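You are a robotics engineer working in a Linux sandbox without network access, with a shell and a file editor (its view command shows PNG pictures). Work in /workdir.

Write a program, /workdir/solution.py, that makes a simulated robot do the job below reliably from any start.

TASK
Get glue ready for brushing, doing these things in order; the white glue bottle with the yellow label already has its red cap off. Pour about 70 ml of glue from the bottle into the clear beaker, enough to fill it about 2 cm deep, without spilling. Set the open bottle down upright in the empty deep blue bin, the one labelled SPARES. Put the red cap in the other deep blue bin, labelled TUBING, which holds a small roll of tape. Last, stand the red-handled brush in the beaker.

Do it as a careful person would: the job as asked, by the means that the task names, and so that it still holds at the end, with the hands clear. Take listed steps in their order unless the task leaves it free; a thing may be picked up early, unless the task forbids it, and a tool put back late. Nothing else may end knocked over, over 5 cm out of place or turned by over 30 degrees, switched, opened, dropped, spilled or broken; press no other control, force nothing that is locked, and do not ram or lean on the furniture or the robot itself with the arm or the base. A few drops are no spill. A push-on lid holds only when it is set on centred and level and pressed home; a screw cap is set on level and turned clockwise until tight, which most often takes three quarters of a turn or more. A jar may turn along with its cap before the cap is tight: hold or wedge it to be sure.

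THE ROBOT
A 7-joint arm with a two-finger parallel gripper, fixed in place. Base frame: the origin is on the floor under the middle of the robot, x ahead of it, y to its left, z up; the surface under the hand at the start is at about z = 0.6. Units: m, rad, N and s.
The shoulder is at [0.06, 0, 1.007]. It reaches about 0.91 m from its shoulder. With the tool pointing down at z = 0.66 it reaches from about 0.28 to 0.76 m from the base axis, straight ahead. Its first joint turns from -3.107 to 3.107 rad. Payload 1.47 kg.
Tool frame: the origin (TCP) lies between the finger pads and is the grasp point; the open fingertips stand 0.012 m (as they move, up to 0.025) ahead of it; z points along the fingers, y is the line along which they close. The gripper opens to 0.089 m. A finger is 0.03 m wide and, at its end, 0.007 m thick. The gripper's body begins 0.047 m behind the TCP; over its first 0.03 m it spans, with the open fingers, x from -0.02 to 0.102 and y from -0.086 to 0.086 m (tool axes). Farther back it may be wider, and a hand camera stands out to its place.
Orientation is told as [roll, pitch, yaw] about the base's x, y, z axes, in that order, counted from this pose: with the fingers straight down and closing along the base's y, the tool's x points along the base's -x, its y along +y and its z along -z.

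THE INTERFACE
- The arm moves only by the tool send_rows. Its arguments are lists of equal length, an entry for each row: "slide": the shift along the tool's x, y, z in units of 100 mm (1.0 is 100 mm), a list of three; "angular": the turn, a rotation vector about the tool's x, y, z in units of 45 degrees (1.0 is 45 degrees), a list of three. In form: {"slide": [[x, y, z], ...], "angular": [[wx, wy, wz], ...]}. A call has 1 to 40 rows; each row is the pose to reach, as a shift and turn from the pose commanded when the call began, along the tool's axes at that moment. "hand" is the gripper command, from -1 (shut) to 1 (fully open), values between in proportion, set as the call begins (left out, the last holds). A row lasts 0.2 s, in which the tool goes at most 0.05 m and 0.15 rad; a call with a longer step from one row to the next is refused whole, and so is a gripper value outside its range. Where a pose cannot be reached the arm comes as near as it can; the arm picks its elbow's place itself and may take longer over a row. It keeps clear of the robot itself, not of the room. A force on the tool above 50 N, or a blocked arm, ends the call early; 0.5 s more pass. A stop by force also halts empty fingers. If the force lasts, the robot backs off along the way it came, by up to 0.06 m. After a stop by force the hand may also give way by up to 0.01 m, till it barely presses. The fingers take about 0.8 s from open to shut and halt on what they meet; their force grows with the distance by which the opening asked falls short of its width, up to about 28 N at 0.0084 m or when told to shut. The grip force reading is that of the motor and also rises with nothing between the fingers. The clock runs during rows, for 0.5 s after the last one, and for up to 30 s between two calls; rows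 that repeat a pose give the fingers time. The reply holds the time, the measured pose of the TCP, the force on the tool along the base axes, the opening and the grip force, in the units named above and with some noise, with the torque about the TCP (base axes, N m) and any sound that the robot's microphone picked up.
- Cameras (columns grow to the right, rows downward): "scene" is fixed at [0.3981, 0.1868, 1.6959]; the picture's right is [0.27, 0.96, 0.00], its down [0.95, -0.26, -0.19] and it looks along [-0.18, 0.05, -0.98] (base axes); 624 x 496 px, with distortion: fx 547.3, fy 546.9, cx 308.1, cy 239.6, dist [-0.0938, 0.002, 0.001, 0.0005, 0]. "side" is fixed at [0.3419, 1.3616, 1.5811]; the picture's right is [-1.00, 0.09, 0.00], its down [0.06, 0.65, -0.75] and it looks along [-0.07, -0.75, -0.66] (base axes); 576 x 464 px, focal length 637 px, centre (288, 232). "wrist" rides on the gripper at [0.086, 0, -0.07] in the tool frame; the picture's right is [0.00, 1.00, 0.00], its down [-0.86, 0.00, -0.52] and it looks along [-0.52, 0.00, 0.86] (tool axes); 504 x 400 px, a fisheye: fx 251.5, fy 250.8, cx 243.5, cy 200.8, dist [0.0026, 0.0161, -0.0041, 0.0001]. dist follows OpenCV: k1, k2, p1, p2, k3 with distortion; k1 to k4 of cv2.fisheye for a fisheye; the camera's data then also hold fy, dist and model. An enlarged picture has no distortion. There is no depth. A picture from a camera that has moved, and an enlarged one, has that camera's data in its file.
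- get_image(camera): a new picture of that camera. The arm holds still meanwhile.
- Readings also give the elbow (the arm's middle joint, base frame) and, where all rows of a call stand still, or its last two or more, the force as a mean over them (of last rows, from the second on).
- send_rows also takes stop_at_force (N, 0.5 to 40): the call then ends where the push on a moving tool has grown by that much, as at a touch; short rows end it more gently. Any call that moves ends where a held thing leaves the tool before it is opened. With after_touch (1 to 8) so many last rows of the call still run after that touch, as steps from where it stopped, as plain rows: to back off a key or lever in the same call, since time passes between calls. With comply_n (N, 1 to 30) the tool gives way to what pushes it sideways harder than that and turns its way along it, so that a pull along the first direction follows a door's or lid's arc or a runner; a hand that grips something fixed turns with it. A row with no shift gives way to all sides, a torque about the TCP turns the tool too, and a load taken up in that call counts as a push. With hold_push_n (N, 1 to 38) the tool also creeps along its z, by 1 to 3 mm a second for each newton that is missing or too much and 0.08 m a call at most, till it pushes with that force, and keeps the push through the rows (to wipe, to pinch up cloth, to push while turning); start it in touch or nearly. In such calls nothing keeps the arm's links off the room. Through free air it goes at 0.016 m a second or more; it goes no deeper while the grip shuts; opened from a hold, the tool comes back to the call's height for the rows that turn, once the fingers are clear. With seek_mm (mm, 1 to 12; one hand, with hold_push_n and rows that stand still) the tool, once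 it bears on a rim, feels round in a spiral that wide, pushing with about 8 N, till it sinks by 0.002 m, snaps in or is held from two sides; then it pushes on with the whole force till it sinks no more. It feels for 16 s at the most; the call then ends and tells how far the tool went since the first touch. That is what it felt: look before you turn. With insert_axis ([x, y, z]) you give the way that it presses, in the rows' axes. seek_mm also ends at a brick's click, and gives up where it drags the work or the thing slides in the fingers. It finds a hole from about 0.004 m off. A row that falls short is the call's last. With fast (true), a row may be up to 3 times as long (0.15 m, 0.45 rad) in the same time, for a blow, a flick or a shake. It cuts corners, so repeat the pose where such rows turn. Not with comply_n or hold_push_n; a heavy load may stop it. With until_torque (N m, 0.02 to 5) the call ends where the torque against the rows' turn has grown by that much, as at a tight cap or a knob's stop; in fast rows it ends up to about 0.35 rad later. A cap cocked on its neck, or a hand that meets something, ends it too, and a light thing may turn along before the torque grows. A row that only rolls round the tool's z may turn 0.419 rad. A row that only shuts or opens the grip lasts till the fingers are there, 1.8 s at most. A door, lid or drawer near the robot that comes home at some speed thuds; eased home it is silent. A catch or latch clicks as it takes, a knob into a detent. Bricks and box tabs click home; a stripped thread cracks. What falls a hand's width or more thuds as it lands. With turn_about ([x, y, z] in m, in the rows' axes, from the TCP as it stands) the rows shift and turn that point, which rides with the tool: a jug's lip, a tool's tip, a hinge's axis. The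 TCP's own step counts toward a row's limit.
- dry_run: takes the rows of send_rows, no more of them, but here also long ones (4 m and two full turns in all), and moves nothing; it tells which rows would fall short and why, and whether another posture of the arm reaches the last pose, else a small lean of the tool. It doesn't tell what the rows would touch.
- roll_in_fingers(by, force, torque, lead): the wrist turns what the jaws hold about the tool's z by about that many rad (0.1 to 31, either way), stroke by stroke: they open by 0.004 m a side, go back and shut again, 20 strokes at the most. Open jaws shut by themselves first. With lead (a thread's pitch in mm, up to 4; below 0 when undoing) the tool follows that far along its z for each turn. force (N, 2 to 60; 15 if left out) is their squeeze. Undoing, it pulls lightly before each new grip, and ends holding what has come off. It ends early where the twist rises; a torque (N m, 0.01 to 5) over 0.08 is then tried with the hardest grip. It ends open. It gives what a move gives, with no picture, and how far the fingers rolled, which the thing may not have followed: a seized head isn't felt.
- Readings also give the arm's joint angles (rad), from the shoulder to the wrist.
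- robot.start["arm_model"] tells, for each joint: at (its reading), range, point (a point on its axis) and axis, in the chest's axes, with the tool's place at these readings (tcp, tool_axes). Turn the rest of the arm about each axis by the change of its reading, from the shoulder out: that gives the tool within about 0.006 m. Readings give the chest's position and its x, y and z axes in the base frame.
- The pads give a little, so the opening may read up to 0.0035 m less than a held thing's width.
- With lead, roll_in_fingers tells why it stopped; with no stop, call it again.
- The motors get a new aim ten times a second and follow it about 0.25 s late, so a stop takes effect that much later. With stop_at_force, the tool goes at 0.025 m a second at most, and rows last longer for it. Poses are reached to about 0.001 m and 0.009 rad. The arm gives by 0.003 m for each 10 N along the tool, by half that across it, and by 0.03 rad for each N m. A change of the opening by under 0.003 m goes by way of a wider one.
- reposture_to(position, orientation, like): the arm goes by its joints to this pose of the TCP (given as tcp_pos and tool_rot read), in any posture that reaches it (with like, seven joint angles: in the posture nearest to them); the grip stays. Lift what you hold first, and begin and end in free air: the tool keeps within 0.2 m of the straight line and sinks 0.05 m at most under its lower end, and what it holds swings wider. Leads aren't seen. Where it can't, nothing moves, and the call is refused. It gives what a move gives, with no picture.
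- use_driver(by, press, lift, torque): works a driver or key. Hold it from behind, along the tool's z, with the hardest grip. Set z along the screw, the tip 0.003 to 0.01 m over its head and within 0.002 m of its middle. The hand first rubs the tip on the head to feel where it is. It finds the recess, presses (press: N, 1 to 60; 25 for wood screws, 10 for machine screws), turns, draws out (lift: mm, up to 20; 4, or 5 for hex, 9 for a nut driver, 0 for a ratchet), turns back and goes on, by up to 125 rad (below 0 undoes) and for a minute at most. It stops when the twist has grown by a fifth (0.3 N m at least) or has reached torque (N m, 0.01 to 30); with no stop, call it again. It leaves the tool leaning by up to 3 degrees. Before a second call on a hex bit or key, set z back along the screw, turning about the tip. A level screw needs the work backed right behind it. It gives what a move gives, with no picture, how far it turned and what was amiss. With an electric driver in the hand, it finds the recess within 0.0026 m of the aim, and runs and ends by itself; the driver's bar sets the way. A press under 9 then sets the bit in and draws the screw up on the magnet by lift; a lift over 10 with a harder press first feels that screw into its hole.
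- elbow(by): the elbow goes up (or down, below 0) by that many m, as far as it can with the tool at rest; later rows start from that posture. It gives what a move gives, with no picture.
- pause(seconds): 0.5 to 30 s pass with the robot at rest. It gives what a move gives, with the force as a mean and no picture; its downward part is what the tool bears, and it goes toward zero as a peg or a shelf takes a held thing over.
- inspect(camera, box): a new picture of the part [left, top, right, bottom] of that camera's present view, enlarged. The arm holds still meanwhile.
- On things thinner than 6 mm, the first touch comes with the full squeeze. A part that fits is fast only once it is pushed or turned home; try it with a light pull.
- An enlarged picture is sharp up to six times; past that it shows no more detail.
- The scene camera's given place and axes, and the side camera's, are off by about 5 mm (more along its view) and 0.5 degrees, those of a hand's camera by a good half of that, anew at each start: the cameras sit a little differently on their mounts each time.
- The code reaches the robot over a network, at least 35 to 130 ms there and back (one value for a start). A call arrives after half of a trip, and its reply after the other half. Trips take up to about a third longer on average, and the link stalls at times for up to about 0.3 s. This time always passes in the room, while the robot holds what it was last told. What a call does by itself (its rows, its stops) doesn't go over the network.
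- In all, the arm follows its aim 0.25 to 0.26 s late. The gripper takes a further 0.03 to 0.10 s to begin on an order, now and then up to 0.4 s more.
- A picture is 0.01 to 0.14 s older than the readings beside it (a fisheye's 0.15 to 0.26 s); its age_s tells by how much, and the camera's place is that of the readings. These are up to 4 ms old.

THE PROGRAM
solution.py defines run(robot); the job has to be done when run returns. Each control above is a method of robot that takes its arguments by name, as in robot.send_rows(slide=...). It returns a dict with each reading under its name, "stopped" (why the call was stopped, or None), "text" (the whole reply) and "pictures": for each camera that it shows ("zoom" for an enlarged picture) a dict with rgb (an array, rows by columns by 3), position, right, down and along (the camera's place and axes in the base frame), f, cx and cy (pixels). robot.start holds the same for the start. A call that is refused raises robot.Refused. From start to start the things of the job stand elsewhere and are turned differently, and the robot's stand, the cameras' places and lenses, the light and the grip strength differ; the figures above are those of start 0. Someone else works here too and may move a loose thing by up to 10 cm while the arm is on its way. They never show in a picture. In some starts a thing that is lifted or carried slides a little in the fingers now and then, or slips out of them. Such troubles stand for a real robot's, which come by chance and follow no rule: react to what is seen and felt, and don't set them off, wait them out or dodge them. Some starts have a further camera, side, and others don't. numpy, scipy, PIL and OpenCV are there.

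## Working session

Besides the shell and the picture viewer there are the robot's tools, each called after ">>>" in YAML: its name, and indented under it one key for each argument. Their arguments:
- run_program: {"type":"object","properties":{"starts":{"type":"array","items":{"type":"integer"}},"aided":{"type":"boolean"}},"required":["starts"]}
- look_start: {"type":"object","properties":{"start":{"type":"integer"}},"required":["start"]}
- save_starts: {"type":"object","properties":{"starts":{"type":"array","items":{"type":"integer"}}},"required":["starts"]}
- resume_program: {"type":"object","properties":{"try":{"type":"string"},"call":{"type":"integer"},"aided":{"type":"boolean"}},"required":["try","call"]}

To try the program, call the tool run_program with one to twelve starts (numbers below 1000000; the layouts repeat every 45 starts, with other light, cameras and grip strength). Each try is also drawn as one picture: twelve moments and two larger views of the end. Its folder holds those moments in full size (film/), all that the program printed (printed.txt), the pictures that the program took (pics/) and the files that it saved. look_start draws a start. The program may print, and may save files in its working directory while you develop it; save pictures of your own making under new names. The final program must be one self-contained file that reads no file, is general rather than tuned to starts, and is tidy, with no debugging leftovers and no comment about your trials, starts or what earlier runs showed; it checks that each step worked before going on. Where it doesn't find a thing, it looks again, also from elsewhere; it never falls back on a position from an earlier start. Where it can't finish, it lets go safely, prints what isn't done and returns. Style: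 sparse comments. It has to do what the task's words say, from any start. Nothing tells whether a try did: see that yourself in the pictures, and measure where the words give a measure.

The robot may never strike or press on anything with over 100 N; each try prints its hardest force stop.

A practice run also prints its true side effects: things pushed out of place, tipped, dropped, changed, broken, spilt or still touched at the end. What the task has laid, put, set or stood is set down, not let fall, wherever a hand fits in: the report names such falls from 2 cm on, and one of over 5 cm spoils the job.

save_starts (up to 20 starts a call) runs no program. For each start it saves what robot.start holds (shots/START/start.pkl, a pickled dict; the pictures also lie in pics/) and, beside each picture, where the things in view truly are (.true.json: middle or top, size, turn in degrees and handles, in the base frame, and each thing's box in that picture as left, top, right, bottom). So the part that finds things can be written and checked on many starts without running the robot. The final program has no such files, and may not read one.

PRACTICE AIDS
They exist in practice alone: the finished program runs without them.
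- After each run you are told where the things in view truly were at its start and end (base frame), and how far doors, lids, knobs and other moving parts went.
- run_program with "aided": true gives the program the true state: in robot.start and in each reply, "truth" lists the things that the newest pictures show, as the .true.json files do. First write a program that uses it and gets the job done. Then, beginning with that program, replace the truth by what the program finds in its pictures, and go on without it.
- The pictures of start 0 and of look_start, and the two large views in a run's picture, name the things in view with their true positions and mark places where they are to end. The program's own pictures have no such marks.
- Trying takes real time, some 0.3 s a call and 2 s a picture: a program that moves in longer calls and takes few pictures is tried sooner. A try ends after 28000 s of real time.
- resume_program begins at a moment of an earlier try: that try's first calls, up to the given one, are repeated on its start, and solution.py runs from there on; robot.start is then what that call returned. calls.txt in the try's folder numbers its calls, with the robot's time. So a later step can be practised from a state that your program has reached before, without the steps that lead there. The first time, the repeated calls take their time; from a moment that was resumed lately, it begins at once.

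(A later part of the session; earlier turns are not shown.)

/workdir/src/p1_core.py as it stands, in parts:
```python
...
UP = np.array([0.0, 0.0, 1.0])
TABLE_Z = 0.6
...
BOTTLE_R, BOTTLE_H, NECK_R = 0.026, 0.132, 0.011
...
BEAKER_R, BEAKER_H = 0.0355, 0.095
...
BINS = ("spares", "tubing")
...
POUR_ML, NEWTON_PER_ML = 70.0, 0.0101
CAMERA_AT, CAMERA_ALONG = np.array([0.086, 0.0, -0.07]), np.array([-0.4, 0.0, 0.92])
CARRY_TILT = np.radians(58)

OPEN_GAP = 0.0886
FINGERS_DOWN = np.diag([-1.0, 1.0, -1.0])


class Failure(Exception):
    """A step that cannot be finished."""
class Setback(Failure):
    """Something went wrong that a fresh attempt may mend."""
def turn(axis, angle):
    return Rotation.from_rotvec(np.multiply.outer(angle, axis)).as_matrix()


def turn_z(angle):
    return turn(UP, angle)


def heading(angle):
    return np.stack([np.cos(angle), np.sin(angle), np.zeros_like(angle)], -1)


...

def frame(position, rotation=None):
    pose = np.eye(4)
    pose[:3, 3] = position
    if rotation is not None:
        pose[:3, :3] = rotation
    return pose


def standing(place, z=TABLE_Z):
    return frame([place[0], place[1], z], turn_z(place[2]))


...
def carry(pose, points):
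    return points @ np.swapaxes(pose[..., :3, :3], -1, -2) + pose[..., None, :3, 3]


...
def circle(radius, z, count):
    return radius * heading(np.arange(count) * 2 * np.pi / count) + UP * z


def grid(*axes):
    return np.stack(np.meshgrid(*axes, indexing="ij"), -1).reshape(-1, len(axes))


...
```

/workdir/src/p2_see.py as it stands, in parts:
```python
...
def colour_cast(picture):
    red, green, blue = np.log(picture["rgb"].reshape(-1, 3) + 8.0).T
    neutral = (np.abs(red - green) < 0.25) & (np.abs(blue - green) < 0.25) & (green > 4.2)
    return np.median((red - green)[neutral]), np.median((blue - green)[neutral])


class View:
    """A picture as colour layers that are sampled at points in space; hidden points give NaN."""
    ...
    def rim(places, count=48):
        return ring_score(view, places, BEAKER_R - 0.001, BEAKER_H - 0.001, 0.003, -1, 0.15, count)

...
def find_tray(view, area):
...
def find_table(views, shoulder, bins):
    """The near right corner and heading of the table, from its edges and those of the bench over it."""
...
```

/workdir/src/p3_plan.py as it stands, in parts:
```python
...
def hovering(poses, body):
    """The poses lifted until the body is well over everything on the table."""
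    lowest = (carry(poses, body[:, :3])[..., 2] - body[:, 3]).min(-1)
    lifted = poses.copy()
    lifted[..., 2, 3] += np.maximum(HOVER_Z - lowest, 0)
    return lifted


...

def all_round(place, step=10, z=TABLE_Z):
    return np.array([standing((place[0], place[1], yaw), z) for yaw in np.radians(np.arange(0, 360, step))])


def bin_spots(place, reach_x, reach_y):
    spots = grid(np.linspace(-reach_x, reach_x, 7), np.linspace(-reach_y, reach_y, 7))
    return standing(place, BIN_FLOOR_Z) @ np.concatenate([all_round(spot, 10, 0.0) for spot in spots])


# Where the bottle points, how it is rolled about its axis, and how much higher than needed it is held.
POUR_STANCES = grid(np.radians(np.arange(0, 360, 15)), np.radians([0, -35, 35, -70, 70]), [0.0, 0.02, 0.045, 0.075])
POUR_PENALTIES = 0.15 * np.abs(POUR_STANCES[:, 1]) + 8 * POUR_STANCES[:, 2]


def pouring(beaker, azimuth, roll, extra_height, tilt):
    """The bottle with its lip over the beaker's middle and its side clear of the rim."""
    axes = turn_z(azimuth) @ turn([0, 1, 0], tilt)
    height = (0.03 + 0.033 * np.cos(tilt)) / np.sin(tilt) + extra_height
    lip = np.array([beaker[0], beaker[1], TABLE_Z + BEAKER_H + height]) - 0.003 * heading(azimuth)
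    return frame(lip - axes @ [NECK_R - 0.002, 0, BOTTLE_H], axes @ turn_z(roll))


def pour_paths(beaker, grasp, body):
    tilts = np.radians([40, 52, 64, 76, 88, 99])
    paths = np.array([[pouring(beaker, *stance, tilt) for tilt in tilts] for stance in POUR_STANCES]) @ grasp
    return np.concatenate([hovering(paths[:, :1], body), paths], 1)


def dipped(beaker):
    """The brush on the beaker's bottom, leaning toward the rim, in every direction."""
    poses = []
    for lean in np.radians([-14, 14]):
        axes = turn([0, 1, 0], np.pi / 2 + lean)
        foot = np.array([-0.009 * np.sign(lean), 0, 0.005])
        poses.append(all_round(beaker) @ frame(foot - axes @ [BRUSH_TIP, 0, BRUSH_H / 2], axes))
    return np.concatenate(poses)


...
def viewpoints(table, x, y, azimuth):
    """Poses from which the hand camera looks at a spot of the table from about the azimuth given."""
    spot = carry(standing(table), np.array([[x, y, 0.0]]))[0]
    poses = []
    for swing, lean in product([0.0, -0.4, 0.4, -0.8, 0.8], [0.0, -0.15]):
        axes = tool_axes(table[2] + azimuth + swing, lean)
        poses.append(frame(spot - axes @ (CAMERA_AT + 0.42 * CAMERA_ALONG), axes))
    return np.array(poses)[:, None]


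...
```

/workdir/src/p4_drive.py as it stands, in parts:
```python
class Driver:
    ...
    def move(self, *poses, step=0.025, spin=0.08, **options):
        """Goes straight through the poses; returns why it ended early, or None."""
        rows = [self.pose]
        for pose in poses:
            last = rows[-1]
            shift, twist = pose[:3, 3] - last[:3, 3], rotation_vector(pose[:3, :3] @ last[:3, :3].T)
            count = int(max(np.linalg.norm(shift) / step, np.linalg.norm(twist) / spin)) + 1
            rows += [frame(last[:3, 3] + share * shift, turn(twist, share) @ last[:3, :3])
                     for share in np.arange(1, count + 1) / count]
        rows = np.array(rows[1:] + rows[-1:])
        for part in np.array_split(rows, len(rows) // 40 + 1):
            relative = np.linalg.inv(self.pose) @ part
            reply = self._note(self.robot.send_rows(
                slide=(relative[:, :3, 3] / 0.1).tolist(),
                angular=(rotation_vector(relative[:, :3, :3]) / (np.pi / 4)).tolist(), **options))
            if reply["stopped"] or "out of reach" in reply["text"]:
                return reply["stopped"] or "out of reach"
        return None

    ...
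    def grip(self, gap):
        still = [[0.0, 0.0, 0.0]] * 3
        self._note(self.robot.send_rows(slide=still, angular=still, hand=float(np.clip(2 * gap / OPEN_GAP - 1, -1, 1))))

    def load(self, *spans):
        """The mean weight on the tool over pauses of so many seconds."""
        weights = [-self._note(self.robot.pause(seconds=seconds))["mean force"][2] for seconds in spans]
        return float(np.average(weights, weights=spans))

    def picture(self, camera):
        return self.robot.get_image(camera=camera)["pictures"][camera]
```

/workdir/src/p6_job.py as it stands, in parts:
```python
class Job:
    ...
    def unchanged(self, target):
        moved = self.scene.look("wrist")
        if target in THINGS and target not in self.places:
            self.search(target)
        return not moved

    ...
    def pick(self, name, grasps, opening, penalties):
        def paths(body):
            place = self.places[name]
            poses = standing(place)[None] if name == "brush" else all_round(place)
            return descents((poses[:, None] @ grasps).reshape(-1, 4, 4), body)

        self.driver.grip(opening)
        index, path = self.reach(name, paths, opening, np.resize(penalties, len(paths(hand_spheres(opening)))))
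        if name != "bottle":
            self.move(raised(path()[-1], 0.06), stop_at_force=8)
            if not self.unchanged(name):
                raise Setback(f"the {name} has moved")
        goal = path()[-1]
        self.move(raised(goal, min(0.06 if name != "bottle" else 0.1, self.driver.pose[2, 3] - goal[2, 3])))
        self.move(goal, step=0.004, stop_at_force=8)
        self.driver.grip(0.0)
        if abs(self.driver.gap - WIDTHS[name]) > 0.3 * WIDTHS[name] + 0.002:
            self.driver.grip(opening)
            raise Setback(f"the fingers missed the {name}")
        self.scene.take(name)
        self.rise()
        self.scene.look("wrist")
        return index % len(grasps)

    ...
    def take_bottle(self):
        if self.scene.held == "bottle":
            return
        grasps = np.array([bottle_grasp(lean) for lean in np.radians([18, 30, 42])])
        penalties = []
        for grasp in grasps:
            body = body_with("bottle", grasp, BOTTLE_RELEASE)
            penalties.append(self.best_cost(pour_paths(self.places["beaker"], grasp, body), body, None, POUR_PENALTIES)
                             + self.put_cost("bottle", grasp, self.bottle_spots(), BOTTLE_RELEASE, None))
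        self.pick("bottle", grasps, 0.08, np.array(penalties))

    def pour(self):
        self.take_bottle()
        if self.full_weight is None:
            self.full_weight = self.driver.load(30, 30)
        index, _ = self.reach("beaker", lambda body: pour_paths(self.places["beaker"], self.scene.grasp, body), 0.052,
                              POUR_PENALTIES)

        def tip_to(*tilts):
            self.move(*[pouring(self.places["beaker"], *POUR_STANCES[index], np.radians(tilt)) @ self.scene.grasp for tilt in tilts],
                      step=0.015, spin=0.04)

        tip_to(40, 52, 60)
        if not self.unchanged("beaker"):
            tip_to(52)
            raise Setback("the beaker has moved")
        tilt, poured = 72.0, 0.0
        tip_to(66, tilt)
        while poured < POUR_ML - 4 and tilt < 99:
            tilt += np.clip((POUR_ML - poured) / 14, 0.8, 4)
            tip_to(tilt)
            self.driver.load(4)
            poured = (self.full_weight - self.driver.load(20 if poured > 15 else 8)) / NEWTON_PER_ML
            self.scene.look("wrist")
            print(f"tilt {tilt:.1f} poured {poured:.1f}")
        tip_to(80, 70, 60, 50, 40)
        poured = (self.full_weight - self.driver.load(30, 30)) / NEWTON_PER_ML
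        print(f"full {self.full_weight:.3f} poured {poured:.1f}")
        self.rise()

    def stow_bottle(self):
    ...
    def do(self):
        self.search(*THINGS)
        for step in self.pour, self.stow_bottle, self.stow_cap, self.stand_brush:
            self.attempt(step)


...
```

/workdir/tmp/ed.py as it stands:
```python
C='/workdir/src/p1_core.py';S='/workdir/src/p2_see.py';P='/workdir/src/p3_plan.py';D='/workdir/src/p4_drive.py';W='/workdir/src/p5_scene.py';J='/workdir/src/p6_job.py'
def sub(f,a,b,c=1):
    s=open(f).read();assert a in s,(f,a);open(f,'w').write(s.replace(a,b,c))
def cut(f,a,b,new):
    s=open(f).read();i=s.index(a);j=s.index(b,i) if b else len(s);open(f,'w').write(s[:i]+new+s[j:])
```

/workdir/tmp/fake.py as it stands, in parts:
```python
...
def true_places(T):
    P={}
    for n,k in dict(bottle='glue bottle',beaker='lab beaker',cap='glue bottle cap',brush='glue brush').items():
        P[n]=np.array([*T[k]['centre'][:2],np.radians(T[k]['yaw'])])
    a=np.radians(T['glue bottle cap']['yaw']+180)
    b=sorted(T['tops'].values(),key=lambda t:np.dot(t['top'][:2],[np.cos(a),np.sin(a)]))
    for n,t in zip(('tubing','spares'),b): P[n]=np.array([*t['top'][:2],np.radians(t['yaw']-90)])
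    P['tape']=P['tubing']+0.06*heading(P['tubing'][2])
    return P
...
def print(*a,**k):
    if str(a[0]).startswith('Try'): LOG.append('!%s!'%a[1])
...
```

```bash
cd /workdir; cat > exp/aided.py <<'EOF'

import pickle
LOG = []
NAMES = dict(bottle='glue bottle', beaker='lab beaker', cap='glue bottle cap', brush='glue brush')


class Scene:
    def __init__(s, driver, pictures):
        s.driver = driver; s.places = {}; s.held = s.grasp = None; s.done = set()
        truth = driver.robot.start['truth']
        cap = [t for t in truth if t['name'] == NAMES['cap']][0]
        a = np.radians(cap['yaw'] + 180)
        tops = sorted([t for t in truth if 'top' in t], key=lambda t: np.dot(t['top'][:2], [np.cos(a), np.sin(a)]))
        for n, t in zip(('tubing', 'spares'), tops):
            s.places[n] = np.array([*t['top'][:2], np.radians(t['yaw'] - 90)])
        s.use(truth)
        views = [View(pictures[c], colour_cast(pictures[c])) for c in ('scene', 'wrist')]
        s.table = find_table(views, driver.arm.shoulder, [s.places[b] for b in BINS])[0]
        s.places['tray'] = find_tray(views[0], lambda step: carry(standing(s.table, 0), grid(np.arange(0, .6, step), np.arange(0, .62, step), [0.])))[0]
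        LOG.append(dict(kind='start', start={k: v for k, v in driver.robot.start.items() if k != 'pictures'}, table=s.table))
        for c in ('scene', 'wrist'):
            s.record(c, pictures[c], truth)

    def record(s, camera, picture, truth):
        p = dict(picture); p['rgb'] = cv2.imencode('.png', p['rgb'])[1]
        LOG.append(dict(kind='look', camera=camera, picture=p, truth=truth, pose=s.driver.pose, q=s.driver.q, gap=s.driver.gap,
                        held=s.held, grasp=s.grasp, places=dict(s.places)))

    def use(s, truth):
        moved = False
        def put(n, p):
            nonlocal moved
            if n in s.places and np.hypot(*(s.places[n] - p)[:2]) > 0.008:
                moved = True; print('MOVED', n, s.places[n], p)
            s.places[n] = p
        for t in truth:
            for n, k in NAMES.items():
                if t['name'] == k and n != s.held and n not in s.done:
                    put(n, np.array([*t['centre'][:2], np.radians(t['yaw'])]))
            if 'top' in t:
                n = min(BINS, key=lambda b: np.hypot(*(s.places[b][:2] - t['top'][:2])))
                put(n, np.array([*t['top'][:2], np.radians(t['yaw'] - 90)]))
        s.places['tape'] = s.places['tubing'] + 0.06 * heading(s.places['tubing'][2])
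        return moved

    def look(s, camera):
        r = s.driver.robot.get_image(camera=camera)
        moved = s.use(r['truth'])
        s.record(camera, r['pictures'][camera], r['truth'])
        if s.held:
            t = [t for t in r['truth'] if t['name'] == NAMES[s.held]]
            if t:
                o = s.driver.pose @ np.linalg.inv(s.grasp)
                c = carry(o, np.array([[0, 0, dict(bottle=.066, cap=.008, brush=.006)[s.held]]]))[0]
                print('  held', s.held, 'off', ((t[0]['centre'] - c) * 1000).round(1), 'tilt', t[0]['tilt'], round(np.degrees(np.arccos(min(1, o[2, 2]))), 1), 'gap', s.driver.gap)
        return moved

    def is_sure(s, n):
        s.count = getattr(s, 'count', 0) + 1
        return n in s.places and s.count > 1

    def take(s, n):
        p = s.places.pop(n); t = s.driver.pose
        if n != 'brush': p = np.array([p[0], p[1], np.arctan2(t[1, 0], t[0, 0])])
        s.held = n; s.grasp = np.linalg.inv(standing(p)) @ t
        print('took', n, 'gap', s.driver.gap, 'lean', np.degrees(np.arccos(-t[2, 2])).round())

    def let_go(s, set_down=False):
        o = s.driver.pose @ np.linalg.inv(s.grasp)
        print('let go', s.held, set_down, o[:3, 3].round(4))
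        if o[2, 2] > .9 or not set_down: s.places[s.held] = np.array([o[0, 3], o[1, 3], np.arctan2(o[1, 0], o[0, 0])])
        else: s.done.add(s.held)
        s.held = None


class Spy:
    def __init__(s, robot): s.r = robot; s.start = robot.start; s.Refused = robot.Refused
    def __getattr__(s, name):
        def call(**k):
            try: o = getattr(s.r, name)(**k)
            except s.Refused as e:
                print('REFUSED', name, e); raise
            if o.get('stopped') or 'out of reach' in o['text'] or 'sound' in o: print('  ', name, o.get('time'), o.get('stopped'), o.get('force'), o.get('sound'))
            LOG.append(dict(kind='call', name=name, args=k, reply={a: b for a, b in o.items() if a != 'pictures'}))
            return o
        return call


def run(robot):
    try: Job(Spy(robot)).do()
    finally: pickle.dump(LOG, open('log.pkl', 'wb'))
EOF
cat src/p1_core.py src/p2_see.py src/p3_plan.py src/p4_drive.py src/p6_job.py exp/aided.py > solution.py; python -c "import solution"
```

```text
(no output)
```

>>> run_program:
  starts: [24,0]
  aided: true

```text
start 24: the program ran to its end; ended at 426 s after 128 calls; force stops 0; side effects: none; picture: runs/007_start24/film.png
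truly, at the start (base frame, m): glue bottle middle [0.41, 0.194, 0.666], turned 147.0 degrees; lab beaker middle [0.42, 0.464, 0.647], turned 171.0 degrees; shelf bin top [0.191, 0.597, 0.604], turned -135.0 degrees; glue bottle cap middle [0.271, 0.224, 0.608], turned -135.0 degrees; shelf bin top [0.071, 0.477, 0.604], turned -135.0 degrees; glue brush middle [0.513, 0.336, 0.606], turned 61.0 degrees
truly, at the end (base frame, m): glue bottle middle [0.169, 0.605, 0.67], turned -138.0 degrees; lab beaker middle [0.42, 0.464, 0.647], turned 171.0 degrees; shelf bin top [0.191, 0.597, 0.604], turned -135.0 degrees; glue bottle cap middle [0.072, 0.441, 0.612], turned 49.0 degrees; shelf bin top [0.071, 0.477, 0.604], turned -135.0 degrees; glue brush middle [0.426, 0.479, 0.678], turned -120.0 degrees; spares bin middle [0.191, 0.597, 0.662], turned -135.0 degrees; spanner middle [0.361, 0.753, 0.608], turned -47.0 degrees; blue parts bin middle [0.349, 0.762, 0.637], turned -124.0 degrees; tubing bin middle [0.071, 0.477, 0.662], turned -135.0 degrees; insulating tape middle [0.028, 0.519, 0.613], turned -135.0 degrees
took bottle gap 0.0517 lean 18.0
  held bottle off [1.  0.  0.2] tilt 0 0.1 gap 0.0517
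  held bottle off [-0.2 -0.6 -0. ] tilt 40 40.0 gap 0.0517
  held bottle off [0.1 0.  0.6] tilt 60 60.1 gap 0.0517
  held bottle off [0.2 0.5 0.4] tilt 76 76.1 gap 0.0517
tilt 76.0 poured -3.0
  held bottle off [ 0.4  0.7 -0.2] tilt 79 79.7 gap 0.0517
tilt 80.0 poured 5.0
  held bottle off [ 0.5 -0.1  0.3] tilt 84 84.3 gap 0.0517
tilt 84.0 poured -3.0
  held bottle off [ 0.8 -0.1  0.3] tilt 88 87.9 gap 0.0517
tilt 88.0 poured 42.6
  held bottle off [0.7 0.5 0.2] tilt 90 89.9 gap 0.0517
tilt 90.0 poured 47.5
  held bottle off [0.1 0.9 0.5] tilt 91 91.4 gap 0.0517
tilt 91.6 poured 71.3
full 1.690 poured 67.3
  held bottle off [0.4 0.3 0.1] tilt 1 0.1 gap 0.0517
   send_rows 305.2 stopped in row 16: the force on the tool changed by as much as was asked; the commanded pose now lies on the row's line, as far along as the tool got [-0.2, -0.1, 0.0] None
let go bottle True [0.1696 0.6046 0.6041]
took cap gap 0.0288 lean 0.0
  held cap off [0.1 1.1 0.3] tilt 0 0.0 gap 0.0288
  held cap off [ 0.4 -1.5  0.3] tilt 0 0.2 gap 0.0288
   send_rows 354.5 stopped in row 14: the force on the tool changed by as much as was asked; the commanded pose now lies on the row's line, as far along as the tool got [-0.4, 0.5, -0.5] None
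let go cap True [0.0715 0.4423 0.604 ]
Trying again: the fingers missed the brush
MOVED brush [0.513      0.336      1.06465084] [0.557      0.411      1.09955743]
took brush gap 0.0231 lean 23.0
  held brush off [ 0.1 -0.4 -0.1] tilt 0 0.0 gap 0.0231
  held brush off [0.1 0.1 0.4] tilt 76 76.1 gap 0.0231
  held brush off [-0.2  0.3  0.2] tilt 76 76.1 gap 0.0231
   send_rows 422.5 stopped in row 17: the force on the tool changed by as much as was asked; the commanded pose now lies on the row's line, as far along as the tool got [1.0, -0.8, 0.0] None
let go brush True [0.4286 0.4771 0.6827]

start 0: the program ran to its end; ended at 447 s after 137 calls; force stops 0; side effects: none; picture: runs/007_start0/film.png
truly, at the start (base frame, m): glue bottle middle [0.342, 0.117, 0.666], turned 20.0 degrees; lab beaker middle [0.279, 0.429, 0.647], turned -130.0 degrees; shelf bin top [0.146, 0.604, 0.604], turned -139.0 degrees; glue bottle cap middle [0.22, 0.204, 0.608], turned -135.0 degrees; shelf bin top [0.02, 0.457, 0.604], turned -135.0 degrees; glue brush middle [0.589, 0.363, 0.606], turned -106.0 degrees; tubing bin middle [0.02, 0.457, 0.662], turned -135.0 degrees; spares bin middle [0.146, 0.604, 0.662], turned -139.0 degrees; insulating tape middle [-0.023, 0.499, 0.613], turned -135.0 degrees; maroon dust sheet middle [-0.18, 0.529, 0.67]
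truly, at the end (base frame, m): glue bottle middle [0.133, 0.618, 0.67], turned -89.0 degrees; lab beaker middle [0.279, 0.429, 0.647], turned -130.0 degrees; shelf bin top [0.146, 0.604, 0.604], turned -139.0 degrees; glue bottle cap middle [0.014, 0.413, 0.612], turned -50.0 degrees; shelf bin top [0.02, 0.457, 0.604], turned -135.0 degrees; glue brush middle [0.262, 0.434, 0.678], turned -21.0 degrees; spares bin middle [0.146, 0.604, 0.662], turned -139.0 degrees; tubing bin middle [0.02, 0.457, 0.662], turned -135.0 degrees; spanner middle [0.311, 0.733, 0.608], turned -47.0 degrees; blue parts bin middle [0.298, 0.742, 0.637], turned -124.0 degrees; insulating tape middle [-0.023, 0.499, 0.613], turned -135.0 degrees
took bottle gap 0.0508 lean 30.0
  held bottle off [ 0.1  0.7 -0.4] tilt 0 0.0 gap 0.0508
  held bottle off [-0.6 -0.1 -0.3] tilt 40 40.1 gap 0.0508
  held bottle off [ 0.4  0.2 -0. ] tilt 60 59.7 gap 0.0508
  held bottle off [ 0.4  0.3 -0.1] tilt 76 76.1 gap 0.0508
tilt 76.0 poured 1.5
  held bottle off [-0.1  0.8  0.4] tilt 80 79.9 gap 0.0508
tilt 80.0 poured -3.5
  held bottle off [0.6 0.2 0.3] tilt 84 84.1 gap 0.0508
tilt 84.0 poured 11.4
  held bottle off [-0.4  0.9  0.6] tilt 88 87.8 gap 0.0508
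tilt 88.0 poured 27.2
  held bottle off [-0.2  0.9  0. ] tilt 91 91.1 gap 0.0508
tilt 91.1 poured 49.0
  held bottle off [ 0.6 -0.2 -0.2] tilt 93 92.8 gap 0.0508
tilt 92.6 poured 70.8
full 1.635 poured 69.8
  held bottle off [-0.3 -0.7  0.1] tilt 0 0.2 gap 0.0508
   send_rows 308.7 stopped in row 16: the force on the tool changed by as much as was asked; the commanded pose now lies on the row's line, as far along as the tool got [-0.1, 0.2, -0.6] None
let go bottle True [0.1324 0.6185 0.6042]
took cap gap 0.0288 lean 15.0
  held cap off [-1.1 -0.5  0.6] tilt 0 0.0 gap 0.0288
  held cap off [ 0.5 -1.2  0.1] tilt 0 0.2 gap 0.0288
   send_rows 353.9 stopped in row 14: the force on the tool changed by as much as was asked; the commanded pose now lies on the row's line, as far along as the tool got [-0.1, -0.3, 0.2] None
let go cap True [0.0128 0.413  0.6042]
took brush gap 0.0233 lean 0.0
  held brush off [ 0.3 -0.   1.2] tilt 1 0.0 gap 0.0233
  held brush off [-0.5 -0.8 -0. ] tilt 1 0.1 gap 0.0233
   send_rows 400.7 stopped in row 15: the force on the tool changed by as much as was asked; the commanded pose now lies on the row's line, as far along as the tool got [1.4, -0.5, 0.9] None
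let go brush True [0.4753 0.2615 0.5993]
took brush gap 0.0231 lean 24.0
  held brush off [ 0.6 -0.5  0.2] tilt 1 0.0 gap 0.0231
  held brush off [ 0.7  0.2 -0.3] tilt 76 76.1 gap 0.0231
  held brush off [0.8 0.5 0. ] tilt 76 76.1 gap 0.0231
   send_rows 444.1 stopped in row 16: the force on the tool changed by as much as was asked; the commanded pose now lies on the row's line, as far along as the tool got [0.1, -0.7, 0.4] None
let go brush True [0.2623 0.4353 0.6833]
```

```bash
cd /workdir; ls runs/007_start24 runs/007_start24/film; tail -45 runs/007_start24/calls.txt | cut -c1-200
```

```text
runs/007_start24:
calls.txt
film
film.png
log.pkl
pics
printed.txt
solution.py

runs/007_start24/film:
00_0s.png
01_7s.png
02_35s.png
03_100s.png
04_115s.png
05_138s.png
06_193s.png
07_255s.png
08_302s.png
09_336s.png
10_394s.png
11_426s.png
84 343.0 s get_image
85 344.1 s send_rows
86 351.2 s send_rows
87 354.5 s send_rows
88 355.8 s send_rows
89 358.0 s send_rows
90 358.0 s get_image
91 360.4 s send_rows
92 363.0 s reposture_to
93 364.4 s reposture_to
94 365.7 s reposture_to
95 367.0 s reposture_to
96 367.0 s get_image
97 372.9 s send_rows
98 373.0 s get_image
99 374.0 s send_rows
100 377.7 s send_rows
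101 379.5 s send_rows
102 381.2 s send_rows
103 383.4 s send_rows
104 385.3 s send_rows
105 386.7 s reposture_to
106 386.7 s get_image
107 388.6 s reposture_to
108 388.6 s get_image
109 393.8 s send_rows
110 393.8 s get_image
111 394.8 s send_rows
112 398.5 s send_rows
113 400.3 s send_rows
114 402.4 s send_rows
115 402.5 s get_image
116 404.6 s reposture_to
117 406.2 s reposture_to
118 408.0 s reposture_to
119 409.5 s reposture_to
120 409.5 s get_image
121 412.7 s send_rows
122 412.8 s get_image
123 413.7 s send_rows
124 418.5 s send_rows
125 422.5 s send_rows
126 424.1 s send_rows
127 425.5 s send_rows
128 425.5 s get_image
```

View /workdir/runs/007_start24/film.png

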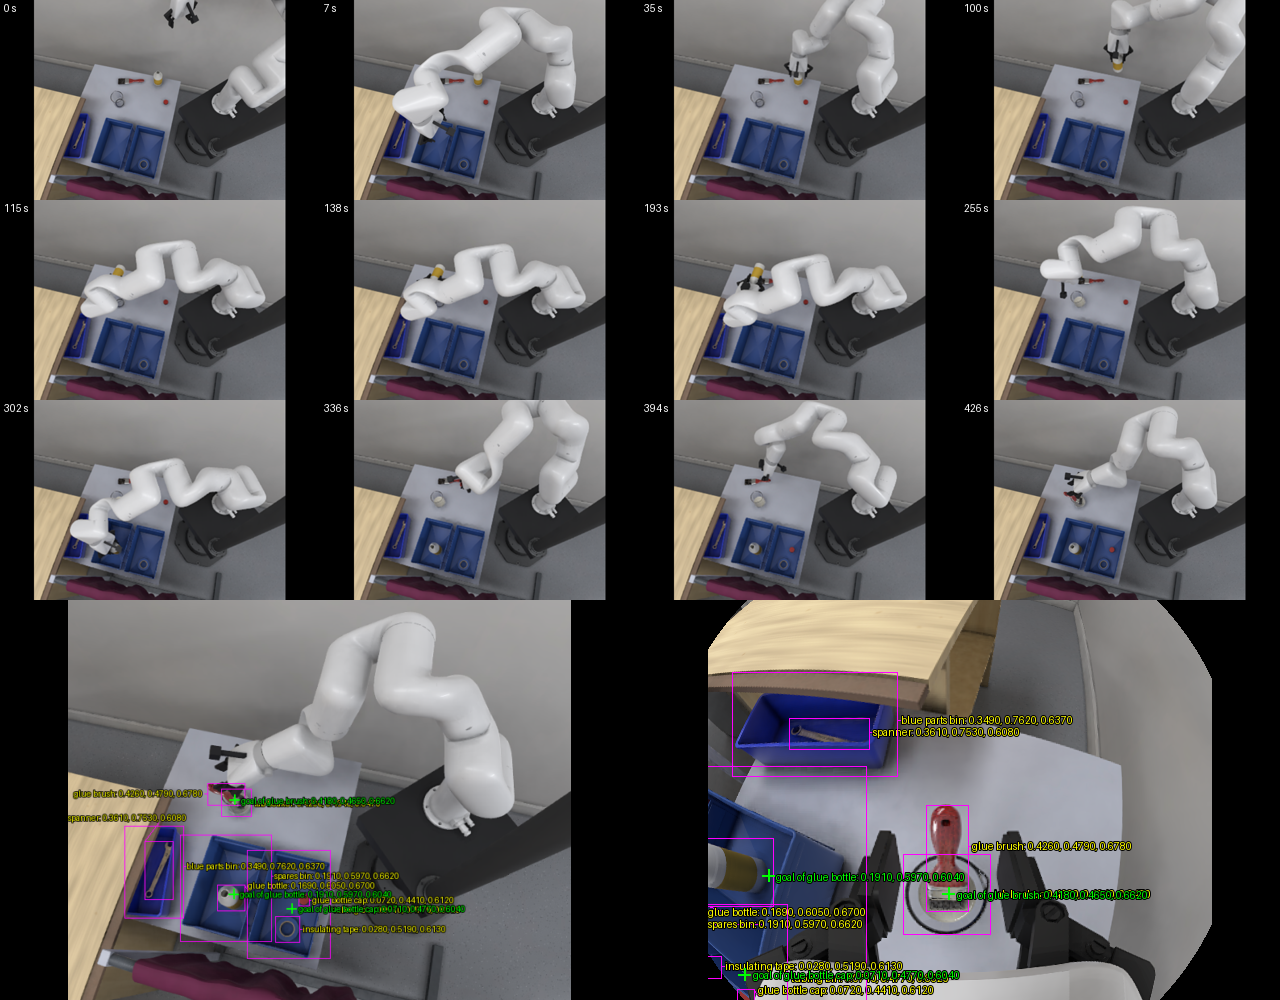

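```bash
cd /workdir; ls -l --time-style=full-iso runs/007_start24 runs/007_start0 | cut -c30-; ls -l --time-style=full-iso runs/007_start24/pics | awk '{print $7,$9}' | grep png | head -40 | tr '\n' ' '; head -62 runs/007_start24/calls.txt | awk '{printf "%s:%s ",$2,substr($4,1,5)}'
cat > tmp/sheet.py <<'EOF'
import sys,pickle,cv2,numpy as np
L=[l for l in pickle.load(open(f'/workdir/runs/{sys.argv[1]}/log.pkl','rb')) if l['kind']=='look']
idx=eval(sys.argv[2]);n=int(sys.argv[3]);w=int(sys.argv[4]) if len(sys.argv)>4 else 378
ims=[]
for i in idx:
    if i>=len(L): break
    im=cv2.imdecode(L[i]['picture']['rgb'],1);im=cv2.resize(im,(w,w*400//504),interpolation=cv2.INTER_AREA);cv2.putText(im,str(i),(5,22),0,.8,(255,255,0),2);ims.append(im)
while len(ims)%n: ims.append(0*ims[0])
cv2.imwrite('/workdir/tmp/m.png',np.vstack([np.hstack(ims[k:k+n]) for k in range(0,len(ims),n)])[...,::-1])
EOF
python tmp/sheet.py 007_start24 '[2,4,6,7,8,9,10,15,16,17,18,19,20,21,22,23,24,28,29,30,31,32]' 5 315
```

```text
921 1970-01-01 00:00:00.000000000 +0000 calls.txt
096 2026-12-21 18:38:18.082449146 +0000 film
816 1970-01-01 00:00:00.000000000 +0000 film.png
102 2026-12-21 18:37:19.602449715 +0000 log.pkl
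096 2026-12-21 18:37:19.522398062 +0000 pics
181 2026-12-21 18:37:14.586449763 +0000 printed.txt
524 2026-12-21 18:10:06.060774216 +0000 solution.py



715 1970-01-01 00:00:00.000000000 +0000 calls.txt
096 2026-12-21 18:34:05.618891619 +0000 film
566 1970-01-01 00:00:00.000000000 +0000 film.png
540 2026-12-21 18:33:15.550452087 +0000 log.pkl
096 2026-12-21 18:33:15.487568605 +0000 pics
912 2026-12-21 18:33:12.026452121 +0000 printed.txt
524 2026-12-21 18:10:05.796193413 +0000 solution.py
00:00:00.000000000 000_scene.png 00:00:00.000000000 000_side.png 00:00:00.000000000 000_wrist.png 00:00:00.000000000 005_wrist.png 00:00:00.000000000 006_scene.png 00:00:00.000000000 009_wrist.png 00:00:00.000000000 010_scene.png 00:00:00.000000000 015_wrist.png 00:00:00.000000000 021_wrist.png 00:00:00.000000000 028_wrist.png 00:00:00.000000000 031_wrist.png 00:00:00.000000000 038_wrist.png 00:00:00.000000000 043_wrist.png 00:00:00.000000000 048_wrist.png 00:00:00.000000000 053_wrist.png 00:00:00.000000000 058_wrist.png 00:00:00.000000000 063_wrist.png 00:00:00.000000000 073_wrist.png 00:00:00.000000000 080_wrist.png 00:00:00.000000000 088_wrist.png 00:00:00.000000000 090_wrist.png 00:00:00.000000000 095_wrist.png 00:00:00.000000000 102_wrist.png 00:00:00.000000000 109_wrist.png 00:00:00.000000000 115_wrist.png 00:00:00.000000000 117_wrist.png 00:00:00.000000000 126_wrist.png 00:00:00.000000000 128_wrist.png 00:00:00.000000000 131_wrist.png 00:00:00.000000000 136_wrist.png 00:00:00.000000000 141_wrist.png 00:00:00.000000000 143_wrist.png 00:00:00.000000000 150_wrist.png 3.5:repos 5.6:repos 7.1:repos 7.2:get_i 7.3:get_i 9.5:repos 10.6:repos 10.7:get_i 10.7:get_i 24.9:send_ 26.9:repos 28.1:repos 28.2:get_i 29.2:send_ 35.1:send_ 36.7:send_ 39.0:send_ 39.0:get_i 69.6:pause 100.2:pause 102.8:repos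 104.2:repos 104.2:get_i 107.6:send_ 107.7:get_i 109.7:send_ 110.8:send_ 115.3:pause 123.9:pause 123.9:get_i 125.1:send_ 129.6:pause 138.2:pause 138.2:get_i 139.4:send_ 143.9:pause 152.4:pause 152.5:get_i 153.7:send_ 158.2:pause 166.8:pause 166.8:get_i 167.8:send_ 172.3:pause 192.8:pause 192.9:get_i 193.8:send_ 198.4:pause 218.9:pause 219.0:get_i 224.8:send_ 255.3:pause 285.8:pause 287.0:send_ 290.7:repos 292.0:repos 293.2:repos 293.3:get_i 294.3:send_ 301.5:send_ 305.2:send_ 306.6:send_ 
```

View /workdir/tmp/m.png

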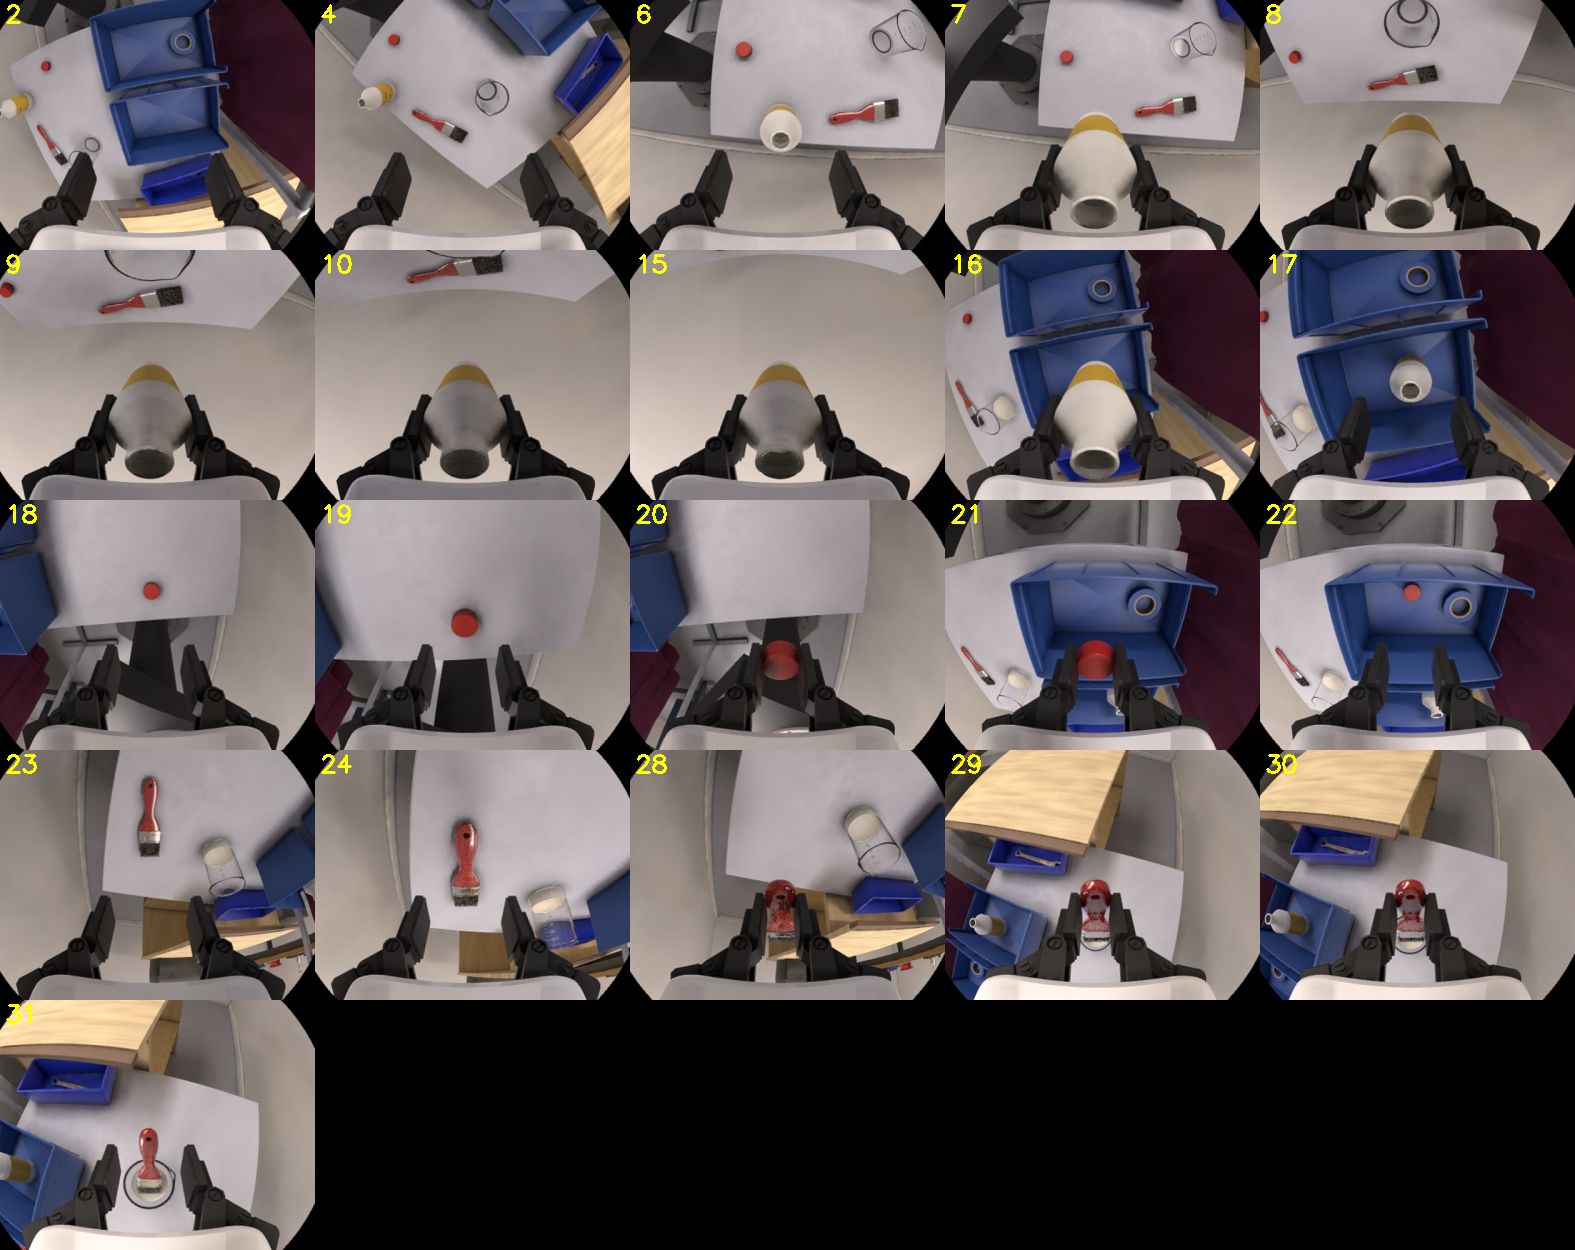

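```bash
cd /workdir; python tmp/sheet.py 007_start0 '[6,7,8,9,10,12,14,15]' 4 378
```

```text
(no output)
```

View /workdir/tmp/m.png

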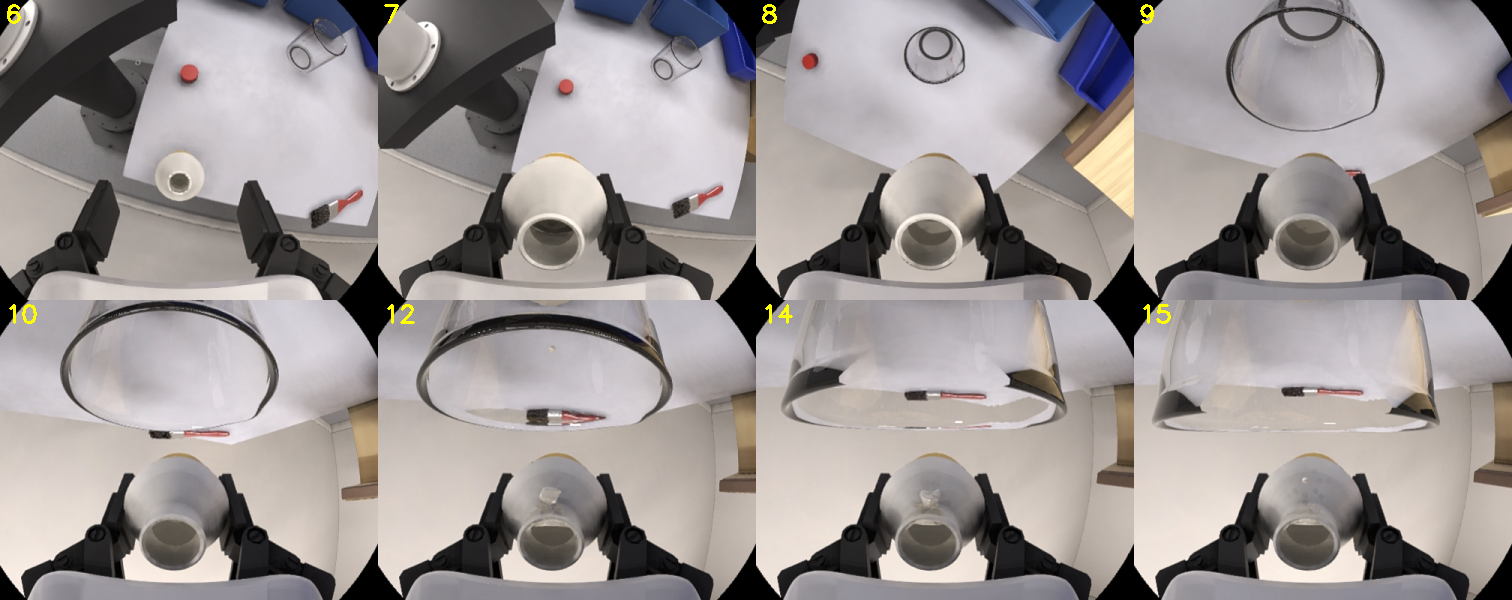

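```bash
cd /workdir; export OMP_NUM_THREADS=1 OPENBLAS_NUM_THREADS=1; python - <<'EOF'
exec(open('tmp/ed.py').read())
cut(C,'CAMERA_AT, CAMERA_ALONG','CARRY_TILT','')
sub(C,'FINGERS_DOWN = np.diag([-1.0, 1.0, -1.0])\n','''FINGERS_DOWN = np.diag([-1.0, 1.0, -1.0])
# The hand camera in the tool frame: its right, down and along, and its place.
CAMERA = np.array([[0, -0.856, -0.517, 0.086], [1, 0, 0, 0], [0, -0.517, 0.856, -0.07], [0, 0, 0, 1]])
''')
sub(P,'(CAMERA_AT + 0.42 * CAMERA_ALONG)','carry(CAMERA, np.array([[0, -0.06, 0.42]]))[0]')
cut(P,'# Where the bottle points','def dipped','''# Where the bottle points, how it is rolled about its axis, and how much higher than needed it is held.
POUR_STANCES = grid(np.radians(np.arange(0, 360, 15)), np.radians([0, -35, 35, -70, 70]), [0.0, 0.02, 0.045, 0.075])


def pouring(beaker, stances, tilt):
    """The bottle with its lip over the beaker's middle and its side clear of the rim."""
    azimuth, roll, extra_height = np.atleast_2d(stances).T
    axes = turn_z(azimuth) @ turn([0, 1, 0], tilt)
    height = TABLE_Z + BEAKER_H + (0.03 + 0.033 * np.cos(tilt)) / np.sin(tilt) + extra_height
    lip = [beaker[0], beaker[1], 0] + np.outer(height, UP) - 0.003 * heading(azimuth)
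    return frame(lip - axes @ [NECK_R - 0.002, 0, BOTTLE_H], axes @ turn_z(roll))


def pour_paths(beaker, grasp, body):
    paths = np.stack([pouring(beaker, POUR_STANCES, tilt) for tilt in np.radians([40, 52, 64, 76, 88, 99])], 1) @ grasp
    return np.concatenate([hovering(paths[:, :1], body), paths], 1)


def pour_penalties(grasp):
    """A low pour without roll is best, and one in which the hand camera keeps the rim in view."""
    cameras = pouring((0, 0), POUR_STANCES, np.radians(72)) @ grasp @ CAMERA
    x, y, z = np.moveaxis(carry(np.linalg.inv(cameras), circle(BEAKER_R, TABLE_Z + BEAKER_H, 12)), -1, 0)
    scale = np.arctan2(np.hypot(x, y), z) / np.hypot(x, y)
    unseen = ((np.abs(x * scale) > 0.93) | (np.abs(y * scale) > 0.76)).mean(1)
    return 0.15 * np.abs(POUR_STANCES[:, 1]) + 6 * POUR_STANCES[:, 2] + 0.7 * unseen


''')
cut(C,'def frame(','def standing','''def frame(position, rotation=np.eye(3)):
    pose = np.zeros(np.shape(position)[:-1] + (4, 4))
    pose[..., :3, :3], pose[..., :3, 3], pose[..., 3, 3] = rotation, position, 1.0
    return pose


''')
cut(P,'def all_round','def bin_spots','''def all_round(place, z=TABLE_Z):
    yaws = np.radians(np.arange(0, 360, 10))
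    return frame(np.tile([place[0], place[1], z], (len(yaws), 1)), turn_z(yaws))


''')
sub(P,'all_round(spot, 10, 0.0)','all_round(spot, 0.0)')
sub(J,'None, POUR_PENALTIES)','None, pour_penalties(grasp))')
sub(J,'''                              POUR_PENALTIES)''','''                              pour_penalties(self.scene.grasp))''')
sub(J,'''pouring(self.places["beaker"], *POUR_STANCES[index], np.radians(tilt)) @''','''pouring(self.places["beaker"], POUR_STANCES[index], np.radians(tilt))[0] @''')
sub(J,'np.radians([18, 30, 42])','np.radians([18, 32])')
sub(J,'''        self.driver.grip(0.0)
''','''        if not self.unchanged(name):
            raise Setback(f"the {name} has moved")
        self.driver.grip(0.0)
''')
sub(J,'''        self.driver.grip(opening)
        self.scene.let_go(set_down=True)''','''        self.scene.look("wrist")
        self.driver.grip(opening)
        self.scene.let_go(set_down=True)''')
sub(J,'self.driver.load(30, 30)\n        index','self.driver.load(30)\n        index')
cut(J,'        tilt, poured = 72.0','        tip_to(80, 70','''        tilt, poured = 72.0, 0.0
        tip_to(66, tilt)
        if not self.unchanged("beaker"):
            tip_to(60, 52)
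            raise Setback("the beaker has moved")
        tilt = 78
        while poured < POUR_ML - 5 and tilt < 99:
            tilt += np.clip((POUR_ML - poured) / 14, 0.8, 4)
            tip_to(tilt)
            self.driver.load(3)
            poured = (self.full_weight - self.driver.load(14 if poured > 15 else 8)) / NEWTON_PER_ML
            self.scene.look("wrist")
            print(f"tilt {tilt:.1f} poured {poured:.1f}")
''')
sub(J,'self.full_weight - self.driver.load(30, 30)','self.full_weight - self.driver.load(20)')
s=open('exp/aided.py').read()
s=s.replace("if t:\n                o =","if t:\n                o =").replace("print('  held', s.held, 'off', ((t[0]['centre'] - c) * 1000).round(1), 'tilt', t[0]['tilt'], round(np.degrees(np.arccos(min(1, o[2, 2]))), 1), 'gap', s.driver.gap)",
"""tilt = np.degrees(np.arccos(min(1, o[2, 2])))
                if np.abs(t[0]['centre'] - c).max() > .0025 or abs(tilt - t[0]['tilt']) > 2.5:
                    print('  held', len([l for l in LOG if l['kind'] == 'look']) - 1, s.held, 'off', ((t[0]['centre'] - c) * 1000).round(1), 'tilt', t[0]['tilt'], round(tilt, 1), 'gap', s.driver.gap)""")
s=s.replace("if o.get('stopped') or 'out of reach' in o['text'] or 'sound' in o: print('  ', name, o.get('time'), o.get('stopped'), o.get('force'), o.get('sound'))",
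"if (o.get('stopped') and 'as was asked' not in o['stopped']) or 'out of reach' in o['text'] or 'sound' in o: print('  ', name, o.get('time'), o.get('stopped'), o.get('force'), o.get('sound'))")
s=s.replace("        print('let go', s.held, set_down, o[:3, 3].round(4))\n","        if not set_down: print('let go', s.held, set_down, o[:3, 3].round(4))\n")
s=s.replace("print('took', n, 'gap', s.driver.gap, 'lean', np.degrees(np.arccos(-t[2, 2])).round())","print('took', n, np.degrees(np.arccos(-t[2, 2])).round(), end='; ')")
s=s.replace("LOG.append(dict(kind='call',","LOG.append(dict(kind='call', real=__import__('time').time(),")
open('exp/aided.py','w').write(s)
sub(J,'print(f"tilt {tilt:.1f} poured {poured:.1f}")','print(f"{tilt:.1f}:{poured:.0f}", end=" ")')
EOF
cat src/p1_core.py src/p2_see.py src/p3_plan.py src/p4_drive.py src/p6_job.py exp/aided.py > solution.py; (python tmp/fake.py '[3,2,10,11]' &  python tmp/fake.py '[42,24,19,44]'; wait)  | sed 's/None([^)]*) bott([^)]*) //; s/cap L-0/cap L0/; s/,[0-9]*,0\./,./g; s/bottle //; s/cap L/L/; s/brush L/L/g' | cut -c1-200
```

```text
3 L18 beak(4,.20) spar(28,56,1.02) cap(60,.23) L0 tubi(8,.57) brus(49,.70) L24 [2] beak(16,.47) n85 t17
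42 L18 beak(8,.29) spar(26,.99) cap(71,.34) L0 tubi(8,.55) brus(38,.41) L16 beak(144,.66) n82 t18
24 L18 beak(8,.38) spar(26,.44) cap(51,.15) L0 tubi(8,.51) brus(49,.63) L24 beak(93,.47) n84 t25
2 L18 beak(15,.69) spar(28,.87) cap(69,.32) L15 tubi(9,.48) brus(69,.48) L-15 tabl(69,.63) brus(49,.50) L24 [2] beak(46,.50) n100 t29
10 L18 beak(8,.76) spar(26,40,1.05) cap(45,.50) L15 [2] tubi(9,.65) brus(49,.35) L24 [2] beak(48,.49) n89 t17
19 L18 beak(8,.39) [2] spar(28,.38) cap(37,.15) L0 tubi(8,.59) brus(21,.71) L8 [2] beak(126,.66) n87 t21
11 L32 [2] beak(30,.26) spar(12,.67) cap(64,.42) L15 tubi(9,.47) brus(49,.86) L24 beak(30,.34) n85 t19
44 L18 beak(8,.51) spar(28,.42) cap(55,.15) L0 tubi(8,.49) brus(20,.30) L-0 tabl(64,.84) brus(49,.77) L24 [2] beak(107,.79) n101 t27
```

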